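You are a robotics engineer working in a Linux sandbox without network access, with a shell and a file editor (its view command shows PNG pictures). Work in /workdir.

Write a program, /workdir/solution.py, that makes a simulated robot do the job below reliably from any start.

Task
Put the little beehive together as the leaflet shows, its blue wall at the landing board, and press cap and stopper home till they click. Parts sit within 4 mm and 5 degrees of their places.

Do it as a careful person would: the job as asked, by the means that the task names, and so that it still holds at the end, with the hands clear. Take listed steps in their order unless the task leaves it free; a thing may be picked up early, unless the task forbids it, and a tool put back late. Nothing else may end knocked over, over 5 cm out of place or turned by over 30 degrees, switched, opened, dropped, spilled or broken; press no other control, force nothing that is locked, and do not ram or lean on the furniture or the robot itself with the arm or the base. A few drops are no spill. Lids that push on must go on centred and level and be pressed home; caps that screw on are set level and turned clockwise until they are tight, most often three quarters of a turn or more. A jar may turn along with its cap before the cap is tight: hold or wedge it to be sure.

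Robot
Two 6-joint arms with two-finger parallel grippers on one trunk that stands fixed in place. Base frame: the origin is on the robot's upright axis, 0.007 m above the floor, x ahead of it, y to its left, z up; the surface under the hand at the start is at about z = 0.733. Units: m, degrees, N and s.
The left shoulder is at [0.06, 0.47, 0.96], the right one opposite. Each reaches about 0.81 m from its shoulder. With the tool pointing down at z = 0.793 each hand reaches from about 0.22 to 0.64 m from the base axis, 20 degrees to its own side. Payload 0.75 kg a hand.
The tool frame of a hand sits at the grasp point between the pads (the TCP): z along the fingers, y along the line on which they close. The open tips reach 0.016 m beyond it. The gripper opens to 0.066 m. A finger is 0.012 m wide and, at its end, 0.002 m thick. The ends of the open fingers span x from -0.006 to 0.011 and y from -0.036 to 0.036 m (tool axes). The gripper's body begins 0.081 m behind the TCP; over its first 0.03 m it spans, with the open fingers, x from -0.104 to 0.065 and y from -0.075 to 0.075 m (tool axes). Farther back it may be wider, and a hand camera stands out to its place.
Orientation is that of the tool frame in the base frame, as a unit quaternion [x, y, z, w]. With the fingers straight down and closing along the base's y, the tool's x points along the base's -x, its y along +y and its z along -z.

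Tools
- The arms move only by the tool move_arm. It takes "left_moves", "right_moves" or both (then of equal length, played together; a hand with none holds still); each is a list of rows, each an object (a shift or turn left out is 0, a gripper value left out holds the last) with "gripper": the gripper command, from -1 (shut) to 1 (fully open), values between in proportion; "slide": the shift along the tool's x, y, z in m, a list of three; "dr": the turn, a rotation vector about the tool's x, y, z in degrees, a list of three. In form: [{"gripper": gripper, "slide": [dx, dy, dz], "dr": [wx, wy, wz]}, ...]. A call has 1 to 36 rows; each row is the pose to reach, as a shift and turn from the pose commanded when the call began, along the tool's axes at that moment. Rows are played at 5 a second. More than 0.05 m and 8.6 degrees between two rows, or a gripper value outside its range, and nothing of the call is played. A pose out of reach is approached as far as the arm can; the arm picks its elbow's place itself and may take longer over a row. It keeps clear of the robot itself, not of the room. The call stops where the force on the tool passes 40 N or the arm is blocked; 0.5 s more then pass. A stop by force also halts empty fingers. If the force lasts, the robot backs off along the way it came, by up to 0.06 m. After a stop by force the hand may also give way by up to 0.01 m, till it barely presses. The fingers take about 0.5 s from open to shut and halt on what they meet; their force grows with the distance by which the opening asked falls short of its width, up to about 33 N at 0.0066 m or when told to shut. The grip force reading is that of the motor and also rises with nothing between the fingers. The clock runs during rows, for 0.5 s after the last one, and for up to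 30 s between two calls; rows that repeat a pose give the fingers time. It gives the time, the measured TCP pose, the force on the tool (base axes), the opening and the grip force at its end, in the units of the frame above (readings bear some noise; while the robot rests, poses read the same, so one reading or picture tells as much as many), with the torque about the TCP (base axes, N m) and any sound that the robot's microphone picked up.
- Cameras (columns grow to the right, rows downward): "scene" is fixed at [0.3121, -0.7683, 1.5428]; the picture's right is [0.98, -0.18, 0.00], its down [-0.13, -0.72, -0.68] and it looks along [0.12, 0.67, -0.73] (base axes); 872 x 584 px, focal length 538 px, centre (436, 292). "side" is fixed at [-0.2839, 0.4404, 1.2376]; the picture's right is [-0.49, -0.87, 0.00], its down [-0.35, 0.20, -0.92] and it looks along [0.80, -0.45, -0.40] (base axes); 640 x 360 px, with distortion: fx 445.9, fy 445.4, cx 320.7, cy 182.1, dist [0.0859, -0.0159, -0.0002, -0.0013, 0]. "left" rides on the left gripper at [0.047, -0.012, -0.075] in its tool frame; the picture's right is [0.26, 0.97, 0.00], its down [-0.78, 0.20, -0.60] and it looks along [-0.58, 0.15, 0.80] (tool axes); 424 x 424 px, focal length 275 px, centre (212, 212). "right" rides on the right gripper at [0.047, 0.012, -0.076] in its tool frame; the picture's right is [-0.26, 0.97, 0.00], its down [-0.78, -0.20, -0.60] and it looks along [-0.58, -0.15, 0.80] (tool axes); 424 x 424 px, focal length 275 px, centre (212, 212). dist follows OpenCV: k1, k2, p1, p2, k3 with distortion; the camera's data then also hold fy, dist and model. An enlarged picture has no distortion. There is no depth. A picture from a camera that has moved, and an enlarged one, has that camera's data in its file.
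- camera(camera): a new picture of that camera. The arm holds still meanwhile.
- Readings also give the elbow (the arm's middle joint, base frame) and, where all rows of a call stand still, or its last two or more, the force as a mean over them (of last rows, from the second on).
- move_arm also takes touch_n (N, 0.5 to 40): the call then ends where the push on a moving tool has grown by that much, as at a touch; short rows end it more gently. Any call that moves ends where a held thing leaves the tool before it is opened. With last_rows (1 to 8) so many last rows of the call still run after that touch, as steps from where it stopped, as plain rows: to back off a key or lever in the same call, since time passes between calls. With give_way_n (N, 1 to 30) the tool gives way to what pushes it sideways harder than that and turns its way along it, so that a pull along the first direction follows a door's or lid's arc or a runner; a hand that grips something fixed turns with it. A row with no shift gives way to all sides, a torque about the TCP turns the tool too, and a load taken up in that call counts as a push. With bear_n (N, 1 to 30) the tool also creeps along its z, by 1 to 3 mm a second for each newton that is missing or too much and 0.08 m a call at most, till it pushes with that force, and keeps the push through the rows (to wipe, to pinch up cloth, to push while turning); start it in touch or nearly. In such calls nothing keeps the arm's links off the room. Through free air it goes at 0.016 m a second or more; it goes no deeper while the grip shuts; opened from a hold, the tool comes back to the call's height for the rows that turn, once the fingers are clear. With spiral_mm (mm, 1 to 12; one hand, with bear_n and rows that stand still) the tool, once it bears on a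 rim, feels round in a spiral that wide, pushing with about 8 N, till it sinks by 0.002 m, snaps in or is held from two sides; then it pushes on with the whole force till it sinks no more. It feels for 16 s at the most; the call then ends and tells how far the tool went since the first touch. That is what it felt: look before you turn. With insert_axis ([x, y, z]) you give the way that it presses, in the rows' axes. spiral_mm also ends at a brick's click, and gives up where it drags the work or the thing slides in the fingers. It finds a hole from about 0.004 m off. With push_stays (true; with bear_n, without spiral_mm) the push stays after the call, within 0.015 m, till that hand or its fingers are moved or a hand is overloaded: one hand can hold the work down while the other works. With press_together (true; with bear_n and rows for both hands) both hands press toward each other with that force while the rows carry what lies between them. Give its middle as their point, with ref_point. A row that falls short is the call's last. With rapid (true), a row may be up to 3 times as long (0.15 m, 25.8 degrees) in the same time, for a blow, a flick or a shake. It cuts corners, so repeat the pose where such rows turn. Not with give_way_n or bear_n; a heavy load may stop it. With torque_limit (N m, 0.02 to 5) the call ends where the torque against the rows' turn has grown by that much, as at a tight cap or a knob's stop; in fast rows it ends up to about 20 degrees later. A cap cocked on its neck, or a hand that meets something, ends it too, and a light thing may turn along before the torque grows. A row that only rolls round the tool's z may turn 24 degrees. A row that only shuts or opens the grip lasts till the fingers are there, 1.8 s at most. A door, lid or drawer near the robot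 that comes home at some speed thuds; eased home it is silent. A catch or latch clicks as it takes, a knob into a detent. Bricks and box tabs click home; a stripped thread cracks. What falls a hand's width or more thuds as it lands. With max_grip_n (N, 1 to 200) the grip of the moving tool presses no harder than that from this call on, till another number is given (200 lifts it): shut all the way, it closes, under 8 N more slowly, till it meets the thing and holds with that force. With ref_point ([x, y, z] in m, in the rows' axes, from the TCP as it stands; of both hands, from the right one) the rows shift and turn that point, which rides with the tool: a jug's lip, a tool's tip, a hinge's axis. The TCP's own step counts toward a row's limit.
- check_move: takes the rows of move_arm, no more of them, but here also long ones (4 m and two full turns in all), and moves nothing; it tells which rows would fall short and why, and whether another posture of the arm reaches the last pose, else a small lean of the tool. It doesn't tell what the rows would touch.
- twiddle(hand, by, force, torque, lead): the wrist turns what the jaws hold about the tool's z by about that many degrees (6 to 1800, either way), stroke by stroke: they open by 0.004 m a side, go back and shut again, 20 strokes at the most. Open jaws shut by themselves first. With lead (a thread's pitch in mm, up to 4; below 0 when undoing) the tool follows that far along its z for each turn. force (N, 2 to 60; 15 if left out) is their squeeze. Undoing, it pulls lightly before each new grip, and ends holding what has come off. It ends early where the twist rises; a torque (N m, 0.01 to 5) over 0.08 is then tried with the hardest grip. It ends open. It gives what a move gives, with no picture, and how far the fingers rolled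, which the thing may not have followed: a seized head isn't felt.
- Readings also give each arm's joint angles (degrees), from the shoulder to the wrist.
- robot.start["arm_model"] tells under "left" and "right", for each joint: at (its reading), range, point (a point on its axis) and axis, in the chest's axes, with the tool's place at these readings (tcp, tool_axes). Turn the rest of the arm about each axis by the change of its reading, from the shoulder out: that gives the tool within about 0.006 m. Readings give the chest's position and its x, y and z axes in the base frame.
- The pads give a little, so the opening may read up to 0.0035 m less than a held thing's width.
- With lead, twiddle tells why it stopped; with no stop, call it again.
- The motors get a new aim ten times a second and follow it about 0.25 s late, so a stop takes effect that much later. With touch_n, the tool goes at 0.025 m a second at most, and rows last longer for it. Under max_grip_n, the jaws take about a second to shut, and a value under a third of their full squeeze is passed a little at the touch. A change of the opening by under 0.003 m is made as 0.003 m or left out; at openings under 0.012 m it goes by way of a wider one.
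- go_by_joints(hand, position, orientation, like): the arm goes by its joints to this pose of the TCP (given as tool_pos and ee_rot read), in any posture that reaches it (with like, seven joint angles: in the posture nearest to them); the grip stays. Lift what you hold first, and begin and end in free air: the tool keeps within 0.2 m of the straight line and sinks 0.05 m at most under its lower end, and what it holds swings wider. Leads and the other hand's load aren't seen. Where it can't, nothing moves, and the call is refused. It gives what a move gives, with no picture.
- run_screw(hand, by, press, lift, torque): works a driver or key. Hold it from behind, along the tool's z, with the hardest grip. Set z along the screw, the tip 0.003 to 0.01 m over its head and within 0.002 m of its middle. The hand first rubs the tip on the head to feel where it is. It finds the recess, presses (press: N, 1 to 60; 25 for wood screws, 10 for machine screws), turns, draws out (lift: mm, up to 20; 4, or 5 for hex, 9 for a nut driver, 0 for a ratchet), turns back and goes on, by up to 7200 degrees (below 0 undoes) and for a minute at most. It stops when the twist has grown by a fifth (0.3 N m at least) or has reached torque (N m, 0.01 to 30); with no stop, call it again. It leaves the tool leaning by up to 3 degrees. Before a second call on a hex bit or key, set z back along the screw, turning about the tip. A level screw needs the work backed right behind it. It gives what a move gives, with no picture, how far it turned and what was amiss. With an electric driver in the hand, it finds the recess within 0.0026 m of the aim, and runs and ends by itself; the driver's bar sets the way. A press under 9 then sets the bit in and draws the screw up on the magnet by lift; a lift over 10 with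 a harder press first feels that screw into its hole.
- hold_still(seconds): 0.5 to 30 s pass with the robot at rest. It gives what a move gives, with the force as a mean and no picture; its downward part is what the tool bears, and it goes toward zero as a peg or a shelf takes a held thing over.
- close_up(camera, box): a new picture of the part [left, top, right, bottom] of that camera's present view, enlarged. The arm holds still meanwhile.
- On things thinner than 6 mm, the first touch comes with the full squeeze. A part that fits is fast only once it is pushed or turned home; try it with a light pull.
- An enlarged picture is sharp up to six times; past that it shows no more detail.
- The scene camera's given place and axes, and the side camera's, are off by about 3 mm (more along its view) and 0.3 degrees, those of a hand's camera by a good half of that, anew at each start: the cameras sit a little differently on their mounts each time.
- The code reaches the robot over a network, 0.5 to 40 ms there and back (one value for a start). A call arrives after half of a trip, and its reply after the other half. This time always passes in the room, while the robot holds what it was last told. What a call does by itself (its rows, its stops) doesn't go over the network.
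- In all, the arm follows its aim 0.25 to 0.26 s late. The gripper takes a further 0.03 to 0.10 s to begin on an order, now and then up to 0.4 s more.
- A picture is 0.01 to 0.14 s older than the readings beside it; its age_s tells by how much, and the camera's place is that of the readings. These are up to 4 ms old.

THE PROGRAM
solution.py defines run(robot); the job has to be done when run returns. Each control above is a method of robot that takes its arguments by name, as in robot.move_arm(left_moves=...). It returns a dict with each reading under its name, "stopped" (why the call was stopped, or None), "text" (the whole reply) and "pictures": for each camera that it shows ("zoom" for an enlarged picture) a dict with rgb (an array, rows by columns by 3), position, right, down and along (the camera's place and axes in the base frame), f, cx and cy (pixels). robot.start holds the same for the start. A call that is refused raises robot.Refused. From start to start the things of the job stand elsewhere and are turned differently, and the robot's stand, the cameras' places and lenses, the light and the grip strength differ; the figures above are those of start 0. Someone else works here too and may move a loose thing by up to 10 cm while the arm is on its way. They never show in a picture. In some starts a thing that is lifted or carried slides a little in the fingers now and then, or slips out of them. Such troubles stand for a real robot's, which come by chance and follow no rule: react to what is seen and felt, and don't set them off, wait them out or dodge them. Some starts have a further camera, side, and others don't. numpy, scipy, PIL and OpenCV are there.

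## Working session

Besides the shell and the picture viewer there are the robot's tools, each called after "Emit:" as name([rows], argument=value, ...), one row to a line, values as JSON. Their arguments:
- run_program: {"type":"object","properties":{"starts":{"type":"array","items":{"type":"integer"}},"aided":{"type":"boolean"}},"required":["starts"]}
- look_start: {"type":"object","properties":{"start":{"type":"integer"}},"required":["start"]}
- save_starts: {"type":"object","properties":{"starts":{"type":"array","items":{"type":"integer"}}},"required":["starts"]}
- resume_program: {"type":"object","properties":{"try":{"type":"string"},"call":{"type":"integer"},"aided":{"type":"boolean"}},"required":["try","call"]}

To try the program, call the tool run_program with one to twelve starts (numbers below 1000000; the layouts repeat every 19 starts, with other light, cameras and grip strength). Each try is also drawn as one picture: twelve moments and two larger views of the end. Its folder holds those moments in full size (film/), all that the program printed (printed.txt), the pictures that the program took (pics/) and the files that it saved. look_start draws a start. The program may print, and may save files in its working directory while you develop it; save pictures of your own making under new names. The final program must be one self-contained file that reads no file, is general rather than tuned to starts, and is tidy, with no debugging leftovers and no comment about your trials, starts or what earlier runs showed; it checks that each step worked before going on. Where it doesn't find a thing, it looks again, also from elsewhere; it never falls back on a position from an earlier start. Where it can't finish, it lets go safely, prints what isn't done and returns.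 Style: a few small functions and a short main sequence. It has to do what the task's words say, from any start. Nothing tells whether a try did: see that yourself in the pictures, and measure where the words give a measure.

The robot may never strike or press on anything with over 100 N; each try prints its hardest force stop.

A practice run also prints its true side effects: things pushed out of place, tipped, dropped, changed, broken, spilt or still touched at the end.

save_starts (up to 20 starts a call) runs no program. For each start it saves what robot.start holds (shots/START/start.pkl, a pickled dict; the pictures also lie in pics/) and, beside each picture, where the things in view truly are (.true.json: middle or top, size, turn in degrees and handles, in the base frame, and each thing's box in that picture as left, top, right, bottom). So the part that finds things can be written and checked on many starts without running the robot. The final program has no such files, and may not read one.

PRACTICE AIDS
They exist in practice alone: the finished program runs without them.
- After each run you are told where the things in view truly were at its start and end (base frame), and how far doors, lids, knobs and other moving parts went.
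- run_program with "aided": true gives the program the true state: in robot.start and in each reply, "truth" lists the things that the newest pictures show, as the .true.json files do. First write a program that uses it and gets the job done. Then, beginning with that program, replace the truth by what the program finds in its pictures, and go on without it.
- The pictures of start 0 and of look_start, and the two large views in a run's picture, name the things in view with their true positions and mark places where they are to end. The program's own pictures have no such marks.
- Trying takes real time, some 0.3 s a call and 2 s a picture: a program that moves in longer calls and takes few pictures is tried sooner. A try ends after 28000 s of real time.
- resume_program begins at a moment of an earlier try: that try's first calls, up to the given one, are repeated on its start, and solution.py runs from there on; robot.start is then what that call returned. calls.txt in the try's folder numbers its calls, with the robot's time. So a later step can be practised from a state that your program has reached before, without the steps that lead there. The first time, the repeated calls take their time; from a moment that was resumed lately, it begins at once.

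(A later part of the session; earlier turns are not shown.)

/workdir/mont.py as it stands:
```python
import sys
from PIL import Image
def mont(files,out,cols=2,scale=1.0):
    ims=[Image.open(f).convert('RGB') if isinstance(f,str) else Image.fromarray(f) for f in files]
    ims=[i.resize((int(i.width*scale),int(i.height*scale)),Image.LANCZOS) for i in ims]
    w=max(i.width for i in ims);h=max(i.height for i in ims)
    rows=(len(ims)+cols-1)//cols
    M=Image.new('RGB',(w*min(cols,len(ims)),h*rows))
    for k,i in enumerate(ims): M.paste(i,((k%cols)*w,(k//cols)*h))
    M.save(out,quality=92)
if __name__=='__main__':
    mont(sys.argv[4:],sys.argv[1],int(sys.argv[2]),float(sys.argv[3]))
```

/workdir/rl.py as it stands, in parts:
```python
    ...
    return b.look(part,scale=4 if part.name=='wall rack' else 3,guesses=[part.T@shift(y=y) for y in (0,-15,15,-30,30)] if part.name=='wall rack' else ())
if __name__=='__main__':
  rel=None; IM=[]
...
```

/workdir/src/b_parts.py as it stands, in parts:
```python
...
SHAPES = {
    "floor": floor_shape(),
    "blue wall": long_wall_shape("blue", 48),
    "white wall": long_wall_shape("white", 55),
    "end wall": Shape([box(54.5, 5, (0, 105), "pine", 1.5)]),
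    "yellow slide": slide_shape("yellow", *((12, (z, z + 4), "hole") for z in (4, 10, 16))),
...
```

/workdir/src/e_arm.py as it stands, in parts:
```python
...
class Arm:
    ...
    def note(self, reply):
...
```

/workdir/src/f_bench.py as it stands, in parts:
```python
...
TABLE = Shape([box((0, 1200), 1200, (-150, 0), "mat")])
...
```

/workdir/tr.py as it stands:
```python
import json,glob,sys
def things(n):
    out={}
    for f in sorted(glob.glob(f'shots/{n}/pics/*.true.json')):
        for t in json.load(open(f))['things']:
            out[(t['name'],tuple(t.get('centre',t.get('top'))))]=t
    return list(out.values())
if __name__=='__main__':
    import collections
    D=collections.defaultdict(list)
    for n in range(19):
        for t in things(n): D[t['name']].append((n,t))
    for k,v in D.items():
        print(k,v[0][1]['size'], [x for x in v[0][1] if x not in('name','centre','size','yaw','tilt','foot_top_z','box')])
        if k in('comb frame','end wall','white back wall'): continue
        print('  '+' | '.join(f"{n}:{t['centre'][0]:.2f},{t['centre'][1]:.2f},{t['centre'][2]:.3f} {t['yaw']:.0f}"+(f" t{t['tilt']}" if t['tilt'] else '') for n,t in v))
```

Emit:
run_program(starts=[0,1,2,3,4,7,9,10,12,13,17,18], aided=true)

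```text
start 0: the program ran to its end; ended at 356 s after 236 calls; force stops 0; side effects: none; picture: runs/033_start0/film.png
truly, at the start (base frame, m): hive floor middle [0.588, -0.032, 0.8], turned -81.0 degrees; blue front wall middle [0.584, 0.266, 0.791], turned -83.0 degrees; white back wall middle [0.634, 0.272, 0.791], turned -83.0 degrees; end wall middle [0.539, 0.26, 0.791], turned -83.0 degrees; end wall middle [0.497, 0.255, 0.791], turned -83.0 degrees; yellow entrance slide middle [0.432, -0.069, 0.752], turned -85.0 degrees; green vent slide middle [0.382, -0.2, 0.736], turned 178.0 degrees; comb frame middle [0.338, 0.377, 0.781], turned -81.0 degrees; comb frame middle [0.345, 0.334, 0.781], turned -81.0 degrees; comb frame middle [0.352, 0.29, 0.781], turned -81.0 degrees; comb frame middle [0.358, 0.247, 0.781], turned -81.0 degrees; black feeder middle [0.366, 0.2, 0.781], turned -81.0 degrees; sugar slab middle [0.373, 0.155, 0.777], turned -81.0 degrees; crown board middle [0.467, -0.388, 0.744], turned -94.0 degrees; queen cage middle [0.439, 0.104, 0.768], turned 11.0 degrees; hive roof middle [0.695, -0.36, 0.767], turned -91.0 degrees
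truly, at the end (base frame, m): hive floor middle [0.588, -0.032, 0.8], turned -81.0 degrees; blue front wall middle [0.584, 0.265, 0.791], turned -83.0 degrees; white back wall middle [0.634, 0.272, 0.791], turned -83.0 degrees; end wall middle [0.539, 0.26, 0.791], turned -83.0 degrees; end wall middle [0.497, 0.255, 0.791], turned -83.0 degrees; yellow entrance slide middle [0.509, -0.042, 0.736], turned -130.0 degrees; green vent slide middle [0.381, -0.2, 0.736], turned 178.0 degrees; comb frame middle [0.338, 0.378, 0.781], turned -81.0 degrees; comb frame middle [0.349, 0.331, 0.78], turned -81.0 degrees; comb frame middle [0.353, 0.284, 0.782], turned -81.0 degrees; comb frame middle [0.358, 0.247, 0.781], turned -81.0 degrees; black feeder middle [0.366, 0.2, 0.781], turned -81.0 degrees; sugar slab middle [0.373, 0.155, 0.777], turned -81.0 degrees; crown board middle [0.387, -0.105, 0.77], turned -74.0 degrees; queen cage middle [0.439, 0.104, 0.768], turned 11.0 degrees; hive roof middle [0.695, -0.36, 0.767], turned -91.0 degrees

start 1: the program ran to its end; ended at 375 s after 262 calls; force stops 0; side effects: none; picture: runs/033_start1/film.png
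truly, at the start (base frame, m): hive floor middle [0.597, 0.237, 0.816], turned -86.0 degrees; blue front wall middle [0.569, 0.512, 0.807], turned -70.0 degrees; white back wall middle [0.616, 0.529, 0.807], turned -70.0 degrees; end wall middle [0.526, 0.496, 0.807], turned -70.0 degrees; end wall middle [0.487, 0.482, 0.807], turned -70.0 degrees; yellow entrance slide middle [0.383, -0.024, 0.752], turned 63.0 degrees; green vent slide middle [0.479, 0.088, 0.752], turned -163.0 degrees; comb frame middle [0.299, 0.531, 0.797], turned -70.0 degrees; comb frame middle [0.314, 0.49, 0.797], turned -70.0 degrees; comb frame middle [0.329, 0.449, 0.797], turned -70.0 degrees; comb frame middle [0.345, 0.408, 0.797], turned -70.0 degrees; black feeder middle [0.361, 0.363, 0.797], turned -70.0 degrees; sugar slab middle [0.377, 0.32, 0.793], turned -70.0 degrees; crown board middle [0.471, -0.195, 0.76], turned -97.0 degrees; queen cage middle [0.457, 0.179, 0.784], turned 165.0 degrees; hive roof middle [0.646, -0.07, 0.783], turned -77.0 degrees
truly, at the end (base frame, m): hive floor middle [0.597, 0.237, 0.816], turned -86.0 degrees; blue front wall middle [0.569, 0.512, 0.807], turned -70.0 degrees; white back wall middle [0.623, 0.531, 0.807], turned -70.0 degrees; end wall middle [0.526, 0.496, 0.807], turned -70.0 degrees; end wall middle [0.487, 0.482, 0.807], turned -70.0 degrees; yellow entrance slide middle [0.383, -0.024, 0.752], turned 63.0 degrees; green vent slide middle [0.457, 0.085, 0.752], turned -160.0 degrees; comb frame middle [0.432, 0.635, 0.758], turned 116.0 degrees; comb frame middle [0.314, 0.49, 0.797], turned -70.0 degrees; comb frame middle [0.329, 0.449, 0.797], turned -70.0 degrees; comb frame middle [0.345, 0.407, 0.797], turned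 -70.0 degrees; black feeder middle [0.361, 0.363, 0.797], turned -70.0 degrees; sugar slab middle [0.377, 0.32, 0.793], turned -70.0 degrees; crown board middle [0.471, -0.195, 0.76], turned -97.0 degrees; queen cage middle [0.457, 0.179, 0.784], turned 165.0 degrees; hive roof middle [0.646, -0.07, 0.783], turned -77.0 degrees

start 2: the program ran to its end; ended at 341 s after 221 calls; force stops 0; side effects: none; picture: runs/033_start2/film.png
truly, at the start (base frame, m): hive floor middle [0.547, -0.325, 0.807], turned 78.0 degrees; blue front wall middle [0.633, -0.023, 0.798], turned -88.0 degrees; white back wall middle [0.683, -0.022, 0.798], turned -88.0 degrees; end wall middle [0.587, -0.025, 0.798], turned -88.0 degrees; end wall middle [0.545, -0.026, 0.798], turned -88.0 degrees; yellow entrance slide middle [0.344, -0.403, 0.742], turned 160.0 degrees; green vent slide middle [0.415, -0.266, 0.742], turned -98.0 degrees; comb frame middle [0.407, 0.186, 0.788], turned -95.0 degrees; comb frame middle [0.403, 0.142, 0.788], turned -95.0 degrees; comb frame middle [0.4, 0.098, 0.788], turned -95.0 degrees; comb frame middle [0.396, 0.055, 0.788], turned -95.0 degrees; black feeder middle [0.392, 0.008, 0.788], turned -95.0 degrees; sugar slab middle [0.388, -0.038, 0.783], turned -95.0 degrees; crown board middle [0.336, -0.582, 0.751], turned -98.0 degrees; queen cage middle [0.472, -0.154, 0.774], turned 105.0 degrees; hive roof middle [0.527, -0.672, 0.773], turned -103.0 degrees
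truly, at the end (base frame, m): hive floor middle [0.547, -0.325, 0.807], turned 78.0 degrees; blue front wall middle [0.633, -0.023, 0.798], turned -88.0 degrees; white back wall middle [0.683, -0.022, 0.798], turned -88.0 degrees; end wall middle [0.587, -0.024, 0.798], turned -87.0 degrees; end wall middle [0.545, -0.026, 0.798], turned -88.0 degrees; yellow entrance slide middle [0.344, -0.403, 0.742], turned 160.0 degrees; green vent slide middle [0.415, -0.266, 0.742], turned -98.0 degrees; comb frame middle [0.404, 0.176, 0.788], turned -96.0 degrees; comb frame middle [0.399, 0.132, 0.788], turned -96.0 degrees; comb frame middle [0.395, 0.088, 0.788], turned -96.0 degrees; comb frame middle [0.39, 0.045, 0.788], turned -96.0 degrees; black feeder middle [0.386, 0.005, 0.789], turned -96.0 degrees; sugar slab middle [0.397, -0.034, 0.79], turned -99.0 degrees; crown board middle [0.336, -0.582, 0.751], turned -98.0 degrees; queen cage middle [0.404, -0.085, 0.75], turned 106.0 degrees; hive roof middle [0.527, -0.672, 0.773], turned -103.0 degrees

start 3: the program ran to its end; ended at 327 s after 222 calls; force stops 0; side effects: mh plug on the floor; picture: runs/033_start3/film.png
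truly, at the start (base frame, m): hive floor middle [0.564, -0.085, 0.811], turned -106.0 degrees; blue front wall middle [0.655, 0.182, 0.802], turned -95.0 degrees; white back wall middle [0.705, 0.178, 0.802], turned -95.0 degrees; end wall middle [0.609, 0.186, 0.802], turned -95.0 degrees; end wall middle [0.568, 0.19, 0.802], turned -95.0 degrees; yellow entrance slide middle [0.406, -0.113, 0.746], turned 157.0 degrees; green vent slide middle [0.331, -0.03, 0.789], turned -98.0 degrees; comb frame middle [0.483, 0.328, 0.792], turned -104.0 degrees; comb frame middle [0.472, 0.285, 0.792], turned -104.0 degrees; comb frame middle [0.461, 0.243, 0.792], turned -104.0 degrees; comb frame middle [0.45, 0.2, 0.792], turned -104.0 degrees; black feeder middle [0.556, 0.422, 0.786], turned -48.0 degrees; sugar slab middle [0.427, 0.11, 0.787], turned -104.0 degrees; crown board middle [0.293, -0.352, 0.755], turned -103.0 degrees; queen cage middle [0.275, -0.206, 0.778], turned 87.0 degrees; hive roof middle [0.519, -0.394, 0.777], turned -131.0 degrees
truly, at the end (base frame, m): hive floor middle [0.564, -0.085, 0.811], turned -106.0 degrees; blue front wall middle [0.661, 0.182, 0.802], turned -95.0 degrees; white back wall middle [0.705, 0.178, 0.802], turned -95.0 degrees; end wall middle [0.617, 0.185, 0.801], turned -95.0 degrees; end wall middle [0.568, 0.19, 0.802], turned -95.0 degrees; yellow entrance slide middle [0.407, -0.112, 0.746], turned 160.0 degrees; green vent slide middle [0.331, -0.03, 0.789], turned -98.0 degrees; comb frame middle [0.483, 0.328, 0.792], turned -104.0 degrees; comb frame middle [0.504, 0.277, 0.807], turned -105.0 degrees; comb frame middle [0.461, 0.243, 0.792], turned -104.0 degrees; comb frame middle [0.45, 0.2, 0.792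], turned -104.0 degrees; black feeder middle [0.556, 0.422, 0.786], turned -48.0 degrees; sugar slab middle [0.427, 0.11, 0.787], turned -104.0 degrees; crown board middle [0.361, -0.145, 0.777], turned 18.0 degrees; queen cage middle [0.257, -0.317, 0.754], turned -166.0 degrees; hive roof middle [0.519, -0.394, 0.777], turned -131.0 degrees

start 4: the program did not end by itself; ended at 30 s after 61 calls; force stops 0; side effects: none; picture: runs/033_start4/film.png
truly, at the start (base frame, m): hive floor middle [0.507, -0.066, 0.8], turned -86.0 degrees; blue front wall middle [0.556, 0.206, 0.791], turned -78.0 degrees; white back wall middle [0.605, 0.217, 0.791], turned -78.0 degrees; end wall middle [0.511, 0.196, 0.791], turned -78.0 degrees; end wall middle [0.47, 0.187, 0.791], turned -78.0 degrees; yellow entrance slide middle [0.401, -0.143, 0.735], turned 97.0 degrees; green vent slide middle [0.327, -0.23, 0.735], turned 148.0 degrees; comb frame middle [0.325, 0.352, 0.781], turned -86.0 degrees; comb frame middle [0.329, 0.308, 0.781], turned -86.0 degrees; comb frame middle [0.332, 0.264, 0.781], turned -86.0 degrees; comb frame middle [0.335, 0.22, 0.781], turned -86.0 degrees; black feeder middle [0.338, 0.173, 0.781], turned -86.0 degrees; sugar slab middle [0.341, 0.128, 0.776], turned -86.0 degrees; crown board middle [0.356, -0.412, 0.744], turned -90.0 degrees; queen cage middle [0.663, -0.129, 0.767], turned 139.0 degrees; hive roof middle [0.589, -0.434, 0.766], turned 169.0 degrees
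truly, at the end (base frame, m): hive floor middle [0.507, -0.066, 0.8], turned -86.0 degrees; blue front wall middle [0.556, 0.206, 0.791], turned -78.0 degrees; white back wall middle [0.605, 0.217, 0.791], turned -78.0 degrees; end wall middle [0.511, 0.196, 0.791], turned -78.0 degrees; end wall middle [0.47, 0.187, 0.791], turned -78.0 degrees; yellow entrance slide middle [0.401, -0.143, 0.735], turned 97.0 degrees; green vent slide middle [0.327, -0.23, 0.735], turned 148.0 degrees; comb frame middle [0.325, 0.352, 0.781], turned -86.0 degrees; comb frame middle [0.329, 0.308, 0.781], turned -86.0 degrees; comb frame middle [0.332, 0.264, 0.781], turned -86.0 degrees; comb frame middle [0.335, 0.22, 0.781], turned -86.0 degrees; black feeder middle [0.338, 0.173, 0.781], turned -86.0 degrees; sugar slab middle [0.341, 0.128, 0.776], turned -86.0 degrees; crown board middle [0.356, -0.412, 0.744], turned -90.0 degrees; queen cage middle [0.663, -0.129, 0.767], turned 139.0 degrees; hive roof middle [0.589, -0.434, 0.766], turned 169.0 degrees

start 7: the program ran to its end; ended at 378 s after 231 calls; force stops 0; side effects: none; picture: runs/033_start7/film.png
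truly, at the start (base frame, m): hive floor middle [0.607, -0.083, 0.805], turned -87.0 degrees; blue front wall middle [0.604, 0.178, 0.796], turned -82.0 degrees; white back wall middle [0.653, 0.185, 0.796], turned -82.0 degrees; end wall middle [0.558, 0.172, 0.796], turned -82.0 degrees; end wall middle [0.517, 0.166, 0.796], turned -82.0 degrees; yellow entrance slide middle [0.383, 0.046, 0.74], turned -63.0 degrees; green vent slide middle [0.509, -0.2, 0.753], turned -143.0 degrees; comb frame middle [0.392, 0.35, 0.786], turned -82.0 degrees; comb frame middle [0.399, 0.306, 0.786], turned -82.0 degrees; comb frame middle [0.405, 0.263, 0.786], turned -82.0 degrees; comb frame middle [0.411, 0.219, 0.786], turned -82.0 degrees; black feeder middle [0.418, 0.173, 0.786], turned -82.0 degrees; sugar slab middle [0.425, 0.127, 0.781], turned -82.0 degrees; crown board middle [0.458, -0.413, 0.749], turned -80.0 degrees; queen cage middle [0.469, -0.102, 0.772], turned -143.0 degrees; hive roof middle [0.668, -0.403, 0.771], turned -75.0 degrees
truly, at the end (base frame, m): hive floor middle [0.607, -0.083, 0.805], turned -87.0 degrees; blue front wall middle [0.625, 0.184, 0.799], turned -81.0 degrees; white back wall middle [0.657, 0.188, 0.796], turned -81.0 degrees; end wall middle [0.555, 0.172, 0.796], turned -81.0 degrees; end wall middle [0.514, 0.166, 0.796], turned -81.0 degrees; yellow entrance slide middle [0.383, 0.046, 0.74], turned -63.0 degrees; green vent slide middle [0.467, -0.054, 0.74], turned -166.0 degrees; comb frame middle [0.392, 0.35, 0.786], turned -82.0 degrees; comb frame middle [0.399, 0.307, 0.786], turned -82.0 degrees; comb frame middle [0.405, 0.263, 0.786], turned -82.0 degrees; comb frame middle [0.41, 0.226, 0.786], turned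 -82.0 degrees; black feeder middle [0.407, 0.187, 0.793], turned -74.0 degrees; sugar slab middle [0.424, 0.127, 0.781], turned -82.0 degrees; crown board middle [0.458, -0.413, 0.749], turned -80.0 degrees; queen cage middle [0.47, -0.104, 0.772], turned -145.0 degrees; hive roof middle [0.668, -0.403, 0.771], turned -75.0 degrees

start 9: the program ran to its end; ended at 337 s after 216 calls; force stops 0; side effects: none; picture: runs/033_start9/film.png
truly, at the start (base frame, m): hive floor middle [0.52, -0.213, 0.805], turned -109.0 degrees; blue front wall middle [0.621, 0.023, 0.796], turned -109.0 degrees; white back wall middle [0.669, 0.007, 0.796], turned -109.0 degrees; end wall middle [0.578, 0.038, 0.796], turned -109.0 degrees; end wall middle [0.538, 0.052, 0.796], turned -109.0 degrees; yellow entrance slide middle [0.381, -0.17, 0.74], turned -24.0 degrees; green vent slide middle [0.353, -0.349, 0.74], turned 48.0 degrees; comb frame middle [0.423, 0.198, 0.786], turned -101.0 degrees; comb frame middle [0.415, 0.155, 0.786], turned -101.0 degrees; comb frame middle [0.406, 0.112, 0.786], turned -101.0 degrees; comb frame middle [0.398, 0.069, 0.786], turned -101.0 degrees; black feeder middle [0.665, 0.212, 0.78], turned 108.0 degrees; sugar slab middle [0.38, -0.023, 0.781], turned -101.0 degrees; crown board middle [0.284, -0.443, 0.749], turned -102.0 degrees; queen cage middle [0.25, -0.168, 0.772], turned 6.0 degrees; hive roof middle [0.501, -0.495, 0.771], turned -100.0 degrees
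truly, at the end (base frame, m): hive floor middle [0.52, -0.213, 0.805], turned -109.0 degrees; blue front wall middle [0.623, 0.023, 0.796], turned -109.0 degrees; white back wall middle [0.677, 0.005, 0.796], turned -109.0 degrees; end wall middle [0.579, 0.038, 0.796], turned -109.0 degrees; end wall middle [0.539, 0.052, 0.796], turned -109.0 degrees; yellow entrance slide middle [0.381, -0.17, 0.74], turned -24.0 degrees; green vent slide middle [0.353, -0.349, 0.74], turned 48.0 degrees; comb frame middle [0.423, 0.197, 0.786], turned -101.0 degrees; comb frame middle [0.414, 0.154, 0.786], turned -101.0 degrees; comb frame middle [0.406, 0.111, 0.786], turned -101.0 degrees; comb frame middle [0.397, 0.067, 0.786], turned -101.0 degrees; black feeder middle [0.665, 0.212, 0.78], turned 108.0 degrees; sugar slab middle [0.367, -0.022, 0.789], turned -100.0 degrees; crown board middle [0.284, -0.443, 0.749], turned -102.0 degrees; queen cage middle [0.25, -0.168, 0.772], turned 6.0 degrees; hive roof middle [0.501, -0.495, 0.771], turned -100.0 degrees

start 10: the program ran to its end; ended at 275 s after 196 calls; force stops 0; side effects: none; picture: runs/033_start10/film.png
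truly, at the start (base frame, m): hive floor middle [0.581, -0.206, 0.812], turned 81.0 degrees; blue front wall middle [0.632, 0.101, 0.803], turned -100.0 degrees; white back wall middle [0.681, 0.092, 0.803], turned -100.0 degrees; end wall middle [0.587, 0.109, 0.803], turned -100.0 degrees; end wall middle [0.545, 0.116, 0.803], turned -100.0 degrees; yellow entrance slide middle [0.35, -0.243, 0.763], turned 92.0 degrees; green vent slide middle [0.435, -0.035, 0.748], turned 50.0 degrees; comb frame middle [0.414, 0.263, 0.793], turned -84.0 degrees; comb frame middle [0.419, 0.22, 0.793], turned -84.0 degrees; comb frame middle [0.424, 0.176, 0.793], turned -84.0 degrees; comb frame middle [0.429, 0.132, 0.793], turned -84.0 degrees; black feeder middle [0.434, 0.085, 0.793], turned -84.0 degrees; sugar slab middle [0.439, 0.04, 0.789], turned -84.0 degrees; crown board middle [0.425, -0.481, 0.756], turned -111.0 degrees; queen cage middle [0.423, -0.292, 0.78], turned 41.0 degrees; hive roof middle [0.624, -0.498, 0.779], turned -89.0 degrees
truly, at the end (base frame, m): hive floor middle [0.663, -0.174, 0.812], turned 81.0 degrees; blue front wall middle [0.639, 0.099, 0.803], turned -100.0 degrees; white back wall middle [0.681, 0.092, 0.803], turned -100.0 degrees; end wall middle [0.605, 0.105, 0.811], turned -99.0 degrees; end wall middle [0.545, 0.116, 0.803], turned -100.0 degrees; yellow entrance slide middle [0.35, -0.243, 0.763], turned 92.0 degrees; green vent slide middle [0.435, -0.035, 0.748], turned 50.0 degrees; comb frame middle [0.414, 0.264, 0.793], turned -84.0 degrees; comb frame middle [0.418, 0.221, 0.793], turned -84.0 degrees; comb frame middle [0.423, 0.177, 0.793], turned -84.0 degrees; comb frame middle [0.428, 0.133, 0.793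], turned -84.0 degrees; black feeder middle [0.435, 0.07, 0.796], turned -84.0 degrees; sugar slab middle [0.438, 0.038, 0.789], turned -84.0 degrees; crown board middle [0.425, -0.481, 0.756], turned -111.0 degrees; queen cage middle [0.423, -0.292, 0.78], turned 41.0 degrees; hive roof middle [0.624, -0.498, 0.779], turned -89.0 degrees

start 12: the program ran to its end; ended at 347 s after 229 calls; force stops 0; side effects: mh frame1 is still touched; picture: runs/033_start12/film.png
truly, at the start (base frame, m): hive floor middle [0.581, -0.12, 0.804], turned -85.0 degrees; blue front wall middle [0.632, 0.181, 0.795], turned -74.0 degrees; white back wall middle [0.68, 0.194, 0.795], turned -74.0 degrees; end wall middle [0.588, 0.168, 0.795], turned -74.0 degrees; end wall middle [0.548, 0.156, 0.795], turned -74.0 degrees; yellow entrance slide middle [0.553, -0.31, 0.739], turned -59.0 degrees; green vent slide middle [0.436, -0.043, 0.739], turned -67.0 degrees; comb frame middle [0.419, 0.276, 0.785], turned -103.0 degrees; comb frame middle [0.409, 0.233, 0.785], turned -103.0 degrees; comb frame middle [0.399, 0.19, 0.785], turned -103.0 degrees; comb frame middle [0.389, 0.148, 0.785], turned -103.0 degrees; black feeder middle [0.378, 0.102, 0.785], turned -103.0 degrees; sugar slab middle [0.368, 0.057, 0.78], turned -103.0 degrees; crown board middle [0.344, -0.397, 0.748], turned -93.0 degrees; queen cage middle [0.382, -0.248, 0.771], turned 40.0 degrees; hive roof middle [0.603, -0.511, 0.77], turned 12.0 degrees
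truly, at the end (base frame, m): hive floor middle [0.581, -0.12, 0.804], turned -85.0 degrees; blue front wall middle [0.632, 0.181, 0.795], turned -74.0 degrees; white back wall middle [0.722, 0.208, 0.756], turned -74.0 degrees; end wall middle [0.588, 0.168, 0.795], turned -74.0 degrees; end wall middle [0.548, 0.156, 0.795], turned -74.0 degrees; yellow entrance slide middle [0.553, -0.31, 0.739], turned -59.0 degrees; green vent slide middle [0.323, 0.013, 0.746], turned 86.0 degrees; comb frame middle [0.419, 0.276, 0.785], turned -103.0 degrees; comb frame middle [0.082, 0.149, 0.095], turned -114.0 degrees; comb frame middle [0.399, 0.191, 0.785], turned -103.0 degrees; comb frame middle [0.389, 0.148, 0.785], turned -103.0 degrees; black feeder middle [0.378, 0.102, 0.785], turned -103.0 degrees; sugar slab middle [0.368, 0.057, 0.78], turned -103.0 degrees; crown board middle [0.344, -0.397, 0.748], turned -93.0 degrees; queen cage middle [0.382, -0.248, 0.771], turned 40.0 degrees; hive roof middle [0.603, -0.511, 0.77], turned 12.0 degrees

start 13: the program ran to its end; ended at 352 s after 241 calls; force stops 0; side effects: none; picture: runs/033_start13/film.png
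truly, at the start (base frame, m): hive floor middle [0.605, -0.05, 0.805], turned 110.0 degrees; blue front wall middle [0.563, 0.238, 0.796], turned -84.0 degrees; white back wall middle [0.612, 0.243, 0.796], turned -84.0 degrees; end wall middle [0.517, 0.233, 0.796], turned -84.0 degrees; end wall middle [0.475, 0.228, 0.796], turned -84.0 degrees; yellow entrance slide middle [0.43, -0.015, 0.741], turned -170.0 degrees; green vent slide middle [0.357, -0.214, 0.741], turned 95.0 degrees; comb frame middle [0.349, 0.307, 0.786], turned -82.0 degrees; comb frame middle [0.356, 0.263, 0.786], turned -82.0 degrees; comb frame middle [0.362, 0.22, 0.786], turned -82.0 degrees; comb frame middle [0.368, 0.176, 0.786], turned -82.0 degrees; black feeder middle [0.374, 0.414, 0.78], turned 147.0 degrees; sugar slab middle [0.382, 0.084, 0.781], turned -82.0 degrees; crown board middle [0.429, -0.385, 0.749], turned -96.0 degrees; queen cage middle [0.594, -0.261, 0.772], turned -78.0 degrees; hive roof middle [0.643, -0.444, 0.771], turned 95.0 degrees
truly, at the end (base frame, m): hive floor middle [0.605, -0.05, 0.805], turned 110.0 degrees; blue front wall middle [0.563, 0.239, 0.796], turned -83.0 degrees; white back wall middle [0.612, 0.243, 0.796], turned -84.0 degrees; end wall middle [0.485, 0.237, 0.807], turned -84.0 degrees; end wall middle [0.468, 0.227, 0.796], turned -84.0 degrees; yellow entrance slide middle [0.43, -0.015, 0.741], turned -170.0 degrees; green vent slide middle [0.357, -0.214, 0.741], turned 95.0 degrees; comb frame middle [0.349, 0.307, 0.786], turned -82.0 degrees; comb frame middle [0.356, 0.263, 0.786], turned -82.0 degrees; comb frame middle [0.362, 0.22, 0.786], turned -82.0 degrees; comb frame middle [0.368, 0.176, 0.786], turned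 -82.0 degrees; black feeder middle [0.52, 0.134, 0.769], turned 74.0 degrees; sugar slab middle [0.382, 0.084, 0.781], turned -82.0 degrees; crown board middle [0.429, -0.385, 0.749], turned -96.0 degrees; queen cage middle [0.594, -0.261, 0.772], turned -78.0 degrees; hive roof middle [0.643, -0.444, 0.771], turned 95.0 degrees

start 17: the program ran to its end; ended at 360 s after 244 calls; force stops 0; side effects: mh gate on the floor; picture: runs/033_start17/film.png
truly, at the start (base frame, m): hive floor middle [0.569, -0.062, 0.817], turned 96.0 degrees; blue front wall middle [0.583, 0.245, 0.808], turned -106.0 degrees; white back wall middle [0.631, 0.231, 0.808], turned -106.0 degrees; end wall middle [0.539, 0.258, 0.808], turned -106.0 degrees; end wall middle [0.498, 0.27, 0.808], turned -106.0 degrees; yellow entrance slide middle [0.324, 0.1, 0.753], turned 98.0 degrees; green vent slide middle [0.437, -0.109, 0.753], turned 15.0 degrees; comb frame middle [0.35, 0.39, 0.798], turned -90.0 degrees; comb frame middle [0.35, 0.346, 0.798], turned -90.0 degrees; comb frame middle [0.35, 0.302, 0.798], turned -90.0 degrees; comb frame middle [0.351, 0.258, 0.798], turned -90.0 degrees; black feeder middle [0.351, 0.211, 0.798], turned -90.0 degrees; sugar slab middle [0.351, 0.165, 0.794], turned -90.0 degrees; crown board middle [0.47, -0.367, 0.761], turned -92.0 degrees; queen cage middle [0.364, -0.115, 0.791], turned -87.0 degrees; hive roof middle [0.68, -0.37, 0.784], turned -177.0 degrees
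truly, at the end (base frame, m): hive floor middle [0.569, -0.062, 0.817], turned 96.0 degrees; blue front wall middle [0.397, 0.106, 0.77], turned -1.0 degrees; white back wall middle [0.631, 0.231, 0.808], turned -106.0 degrees; end wall middle [0.539, 0.258, 0.808], turned -106.0 degrees; end wall middle [0.498, 0.27, 0.808], turned -106.0 degrees; yellow entrance slide middle [0.618, 0.632, 0.013], turned -78.0 degrees; green vent slide middle [0.442, -0.108, 0.753], turned 9.0 degrees; comb frame middle [0.35, 0.39, 0.798], turned -90.0 degrees; comb frame middle [0.342, 0.33, 0.807], turned -91.0 degrees; comb frame middle [0.35, 0.296, 0.799], turned -90.0 degrees; comb frame middle [0.351, 0.258, 0.798], turned -90.0 degrees; black feeder middle [0.351, 0.212, 0.798], turned -90.0 degrees; sugar slab middle [0.351, 0.171, 0.794], turned -90.0 degrees; crown board middle [0.47, -0.367, 0.761], turned -92.0 degrees; queen cage middle [0.398, -0.036, 0.761], turned 170.0 degrees; hive roof middle [0.68, -0.37, 0.784], turned -177.0 degrees

start 18: the program ran to its end; ended at 291 s after 221 calls; force stops 0; side effects: none; picture: runs/033_start18/film.png
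truly, at the start (base frame, m): hive floor middle [0.621, -0.067, 0.814], turned -80.0 degrees; blue front wall middle [0.625, 0.267, 0.805], turned -70.0 degrees; white back wall middle [0.672, 0.284, 0.805], turned -70.0 degrees; end wall middle [0.582, 0.251, 0.805], turned -70.0 degrees; end wall middle [0.542, 0.236, 0.805], turned -70.0 degrees; yellow entrance slide middle [0.372, 0.026, 0.766], turned 30.0 degrees; green vent slide middle [0.441, 0.061, 0.75], turned 43.0 degrees; comb frame middle [0.38, 0.356, 0.795], turned -80.0 degrees; comb frame middle [0.387, 0.313, 0.795], turned -80.0 degrees; comb frame middle [0.395, 0.27, 0.795], turned -80.0 degrees; comb frame middle [0.402, 0.226, 0.795], turned -80.0 degrees; black feeder middle [0.41, 0.18, 0.795], turned -80.0 degrees; sugar slab middle [0.418, 0.135, 0.791], turned -80.0 degrees; crown board middle [0.49, -0.385, 0.758], turned -68.0 degrees; queen cage middle [0.371, -0.031, 0.782], turned -132.0 degrees; hive roof middle [0.765, -0.422, 0.781], turned -103.0 degrees
truly, at the end (base frame, m): hive floor middle [0.621, -0.067, 0.814], turned -81.0 degrees; blue front wall middle [0.625, 0.267, 0.805], turned -70.0 degrees; white back wall middle [0.672, 0.284, 0.805], turned -70.0 degrees; end wall middle [0.582, 0.251, 0.805], turned -70.0 degrees; end wall middle [0.47, 0.048, 0.768], turned 43.0 degrees; yellow entrance slide middle [0.372, 0.026, 0.766], turned 30.0 degrees; green vent slide middle [0.445, 0.057, 0.753], turned 22.0 degrees; comb frame middle [0.38, 0.356, 0.795], turned -80.0 degrees; comb frame middle [0.387, 0.313, 0.795], turned -80.0 degrees; comb frame middle [0.395, 0.27, 0.795], turned -80.0 degrees; comb frame middle [0.427, 0.036, 0.793], turned -134.0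 degrees; black feeder middle [0.41, 0.18, 0.795], turned -80.0 degrees; sugar slab middle [0.418, 0.134, 0.791], turned -80.0 degrees; crown board middle [0.49, -0.385, 0.758], turned -68.0 degrees; queen cage middle [0.371, -0.031, 0.782], turned -132.0 degrees; hive roof middle [0.765, -0.422, 0.781], turned -103.0 degrees
```

```bash
cd /workdir; ls runs/033_start4; cat runs/033_start4/printed.txt | tail; tail -3 runs/033_start4/log.txt; tail -3 runs/033_start4/calls.txt; grep -H "DROP\|TROUBLE\|CRASH" runs/033_start*/log.txt | sed 's/runs.033_start//; s/.log.txt//; s/ call.*//' | cut -c1-110; free -m; df -h /workdir | tail -1
```

```text
calls.txt
film
film.png
follow.pkl
log.txt
look0003.pkl
look0038.pkl
look0061.pkl
pics
printed.txt
solution.py
[58 117] find stopper right False 0.37 [ 270.2 -219.4  740.8] 0 tilt 0 cpu 0.2
[59 118] find cap right False 0.37 [ 436.4 -231.1  739.5] -180 tilt 0 cpu 0.3
[61 121] glance right [ 0.5  0.7 -0.8  0.1  0.1  0.2]
59 28.6 s close_up
60 30.4 s move_arm
61 30.4 s camera
0:[124 404] SNAP DROP blue wall False
0:[165 466] SNAP DROP frame False
0:[214 533] SNAP DROP crown board True
1:[153 429] SNAP DROP white wall False
1:[195 497] SNAP DROP frame False
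1:[240 561] SNAP DROP stopper True
10:[123 379] SNAP DROP end wall False
10:[166 446] SNAP DROP feeder False
10:[196 493] TROUBLE the floor is not where it was
12:[113 361] SNAP DROP white wall False
12:[157 435] SNAP DROP frame False
12:[207 523] SNAP DROP green slide True
13:[126 384] SNAP DROP end wall False
13:[172 456] SNAP DROP feeder True
13:[219 530] SNAP DROP cap True
17:[128 412] SNAP DROP blue wall True
17:[171 479] SNAP DROP frame False
17:[222 548] SNAP DROP cage True
18:[139 401] SNAP DROP end wall True
18:[190 474] SNAP DROP frame True
18:[221 527] TROUBLE the green slide is not where it was
2:[101 354] SNAP DROP end wall False
2:[146 426] SNAP DROP slab False
2:[199 498] SNAP DROP cage True
3:[115 356] SNAP DROP end wall False
3:[158 425] SNAP DROP frame False
3:[200 493] SNAP DROP crown board True
7:[114 381] SNAP DROP blue wall False
7:[157 451] SNAP DROP feeder False
7:[209 536] SNAP DROP green slide True
9:[100 349] SNAP DROP white wall False
9:[147 427] SNAP DROP slab False
9:[194 498] SNAP DROP cap True
               total        used        free      shared  buff/cache   available
Mem:            3984         361        3156          13         699        3623
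Swap:              0           0           0
/dev/vda        252G   13G   69G  16% /
```

```bash
cd /workdir && cat > dr.py <<'E'
"""offline drop data"""
from dev import *
import dev,os
G=dev.__dict__
dec=lambda p:{**p,'rgb':cv2.imdecode(p['rgb'],1)}
DROPS=sorted(glob.glob('/workdir/runs/0*/drop*.pkl'),key=lambda f:(f.split('_')[0],int(f.split('start')[1].split('/')[0]),f))
class Rob:
    Refused=KeyError
    def load(s,d):
        s.pic=p=dec(d['pic']); s.K=K=4 if d['side']=='scene' else 2; s.big=cv2.resize(p['rgb'],None,fx=K,fy=K,interpolation=cv2.INTER_CUBIC)
        for t in map(dec,d['tiles']):
            a=p['f']*K/t['f']; M=np.array([[a,0,p['cx']*K-.5-a*(t['cx']-.5)],[0,a,p['cy']*K-.5-a*(t['cy']-.5)]])
            cv2.warpAffine(t['rgb'],M,s.big.shape[1::-1],s.big,cv2.INTER_LINEAR,cv2.BORDER_TRANSPARENT)
    def camera(s,camera): return dict(pictures={camera:s.pic})
    def close_up(s,camera,box):
        p=s.pic; h,w=p['rgb'].shape[:2]; l,t,r,b=box; z=min(w/(r-l),h/(b-t),1.5*s.K)
        im=cv2.resize(s.big[t*s.K:b*s.K,l*s.K:r*s.K],None,fx=z/s.K,fy=z/s.K,interpolation=cv2.INTER_AREA if z<s.K else cv2.INTER_CUBIC)
        return dict(pictures={'zoom':{**p,'rgb':im,'f':p['f']*z,'cx':(p['cx']-l)*z,'cy':(p['cy']-t)*z}})
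class U(pickle.Unpickler):
    def persistent_load(s,k): return ROB if k=='robot' else G[k[6:]] if k.startswith('class ') else {**SHAPES,'TABLE':TABLE}[k]
ROB=Rob()
def load(i):
    f=DROPS[i]; bench=U(open(f.replace('drop','snap'),'rb')).load()[1]; return bench,pickle.load(open(f,'rb'))
def goto(bench,d):
    for a,e in zip(bench.arms,d['errors']): a.errors=e.copy(); a.note(d['reading'])
    ROB.load(d); return {'scene':bench,'left':bench.arms[0],'right':bench.arms[1]}[d['side']]
if __name__=='__main__':
    ims=[]
    for i in range(len(DROPS)):
        bench,D=load(i); im=cv2.resize(dec(D[2]['tiles'][0])['rgb'],(250,250),interpolation=cv2.INTER_AREA); cv2.putText(im,'%d s%s %s'%(i,DROPS[i].split('start')[1].split('/')[0],bench.lost[-1][0].name),(3,14),0,.5,(255,255,0),1); ims.append(im)
    mont(ims,'v/a.jpg',8,1)
E
python3 dr.py
```

```text
(no output)
```

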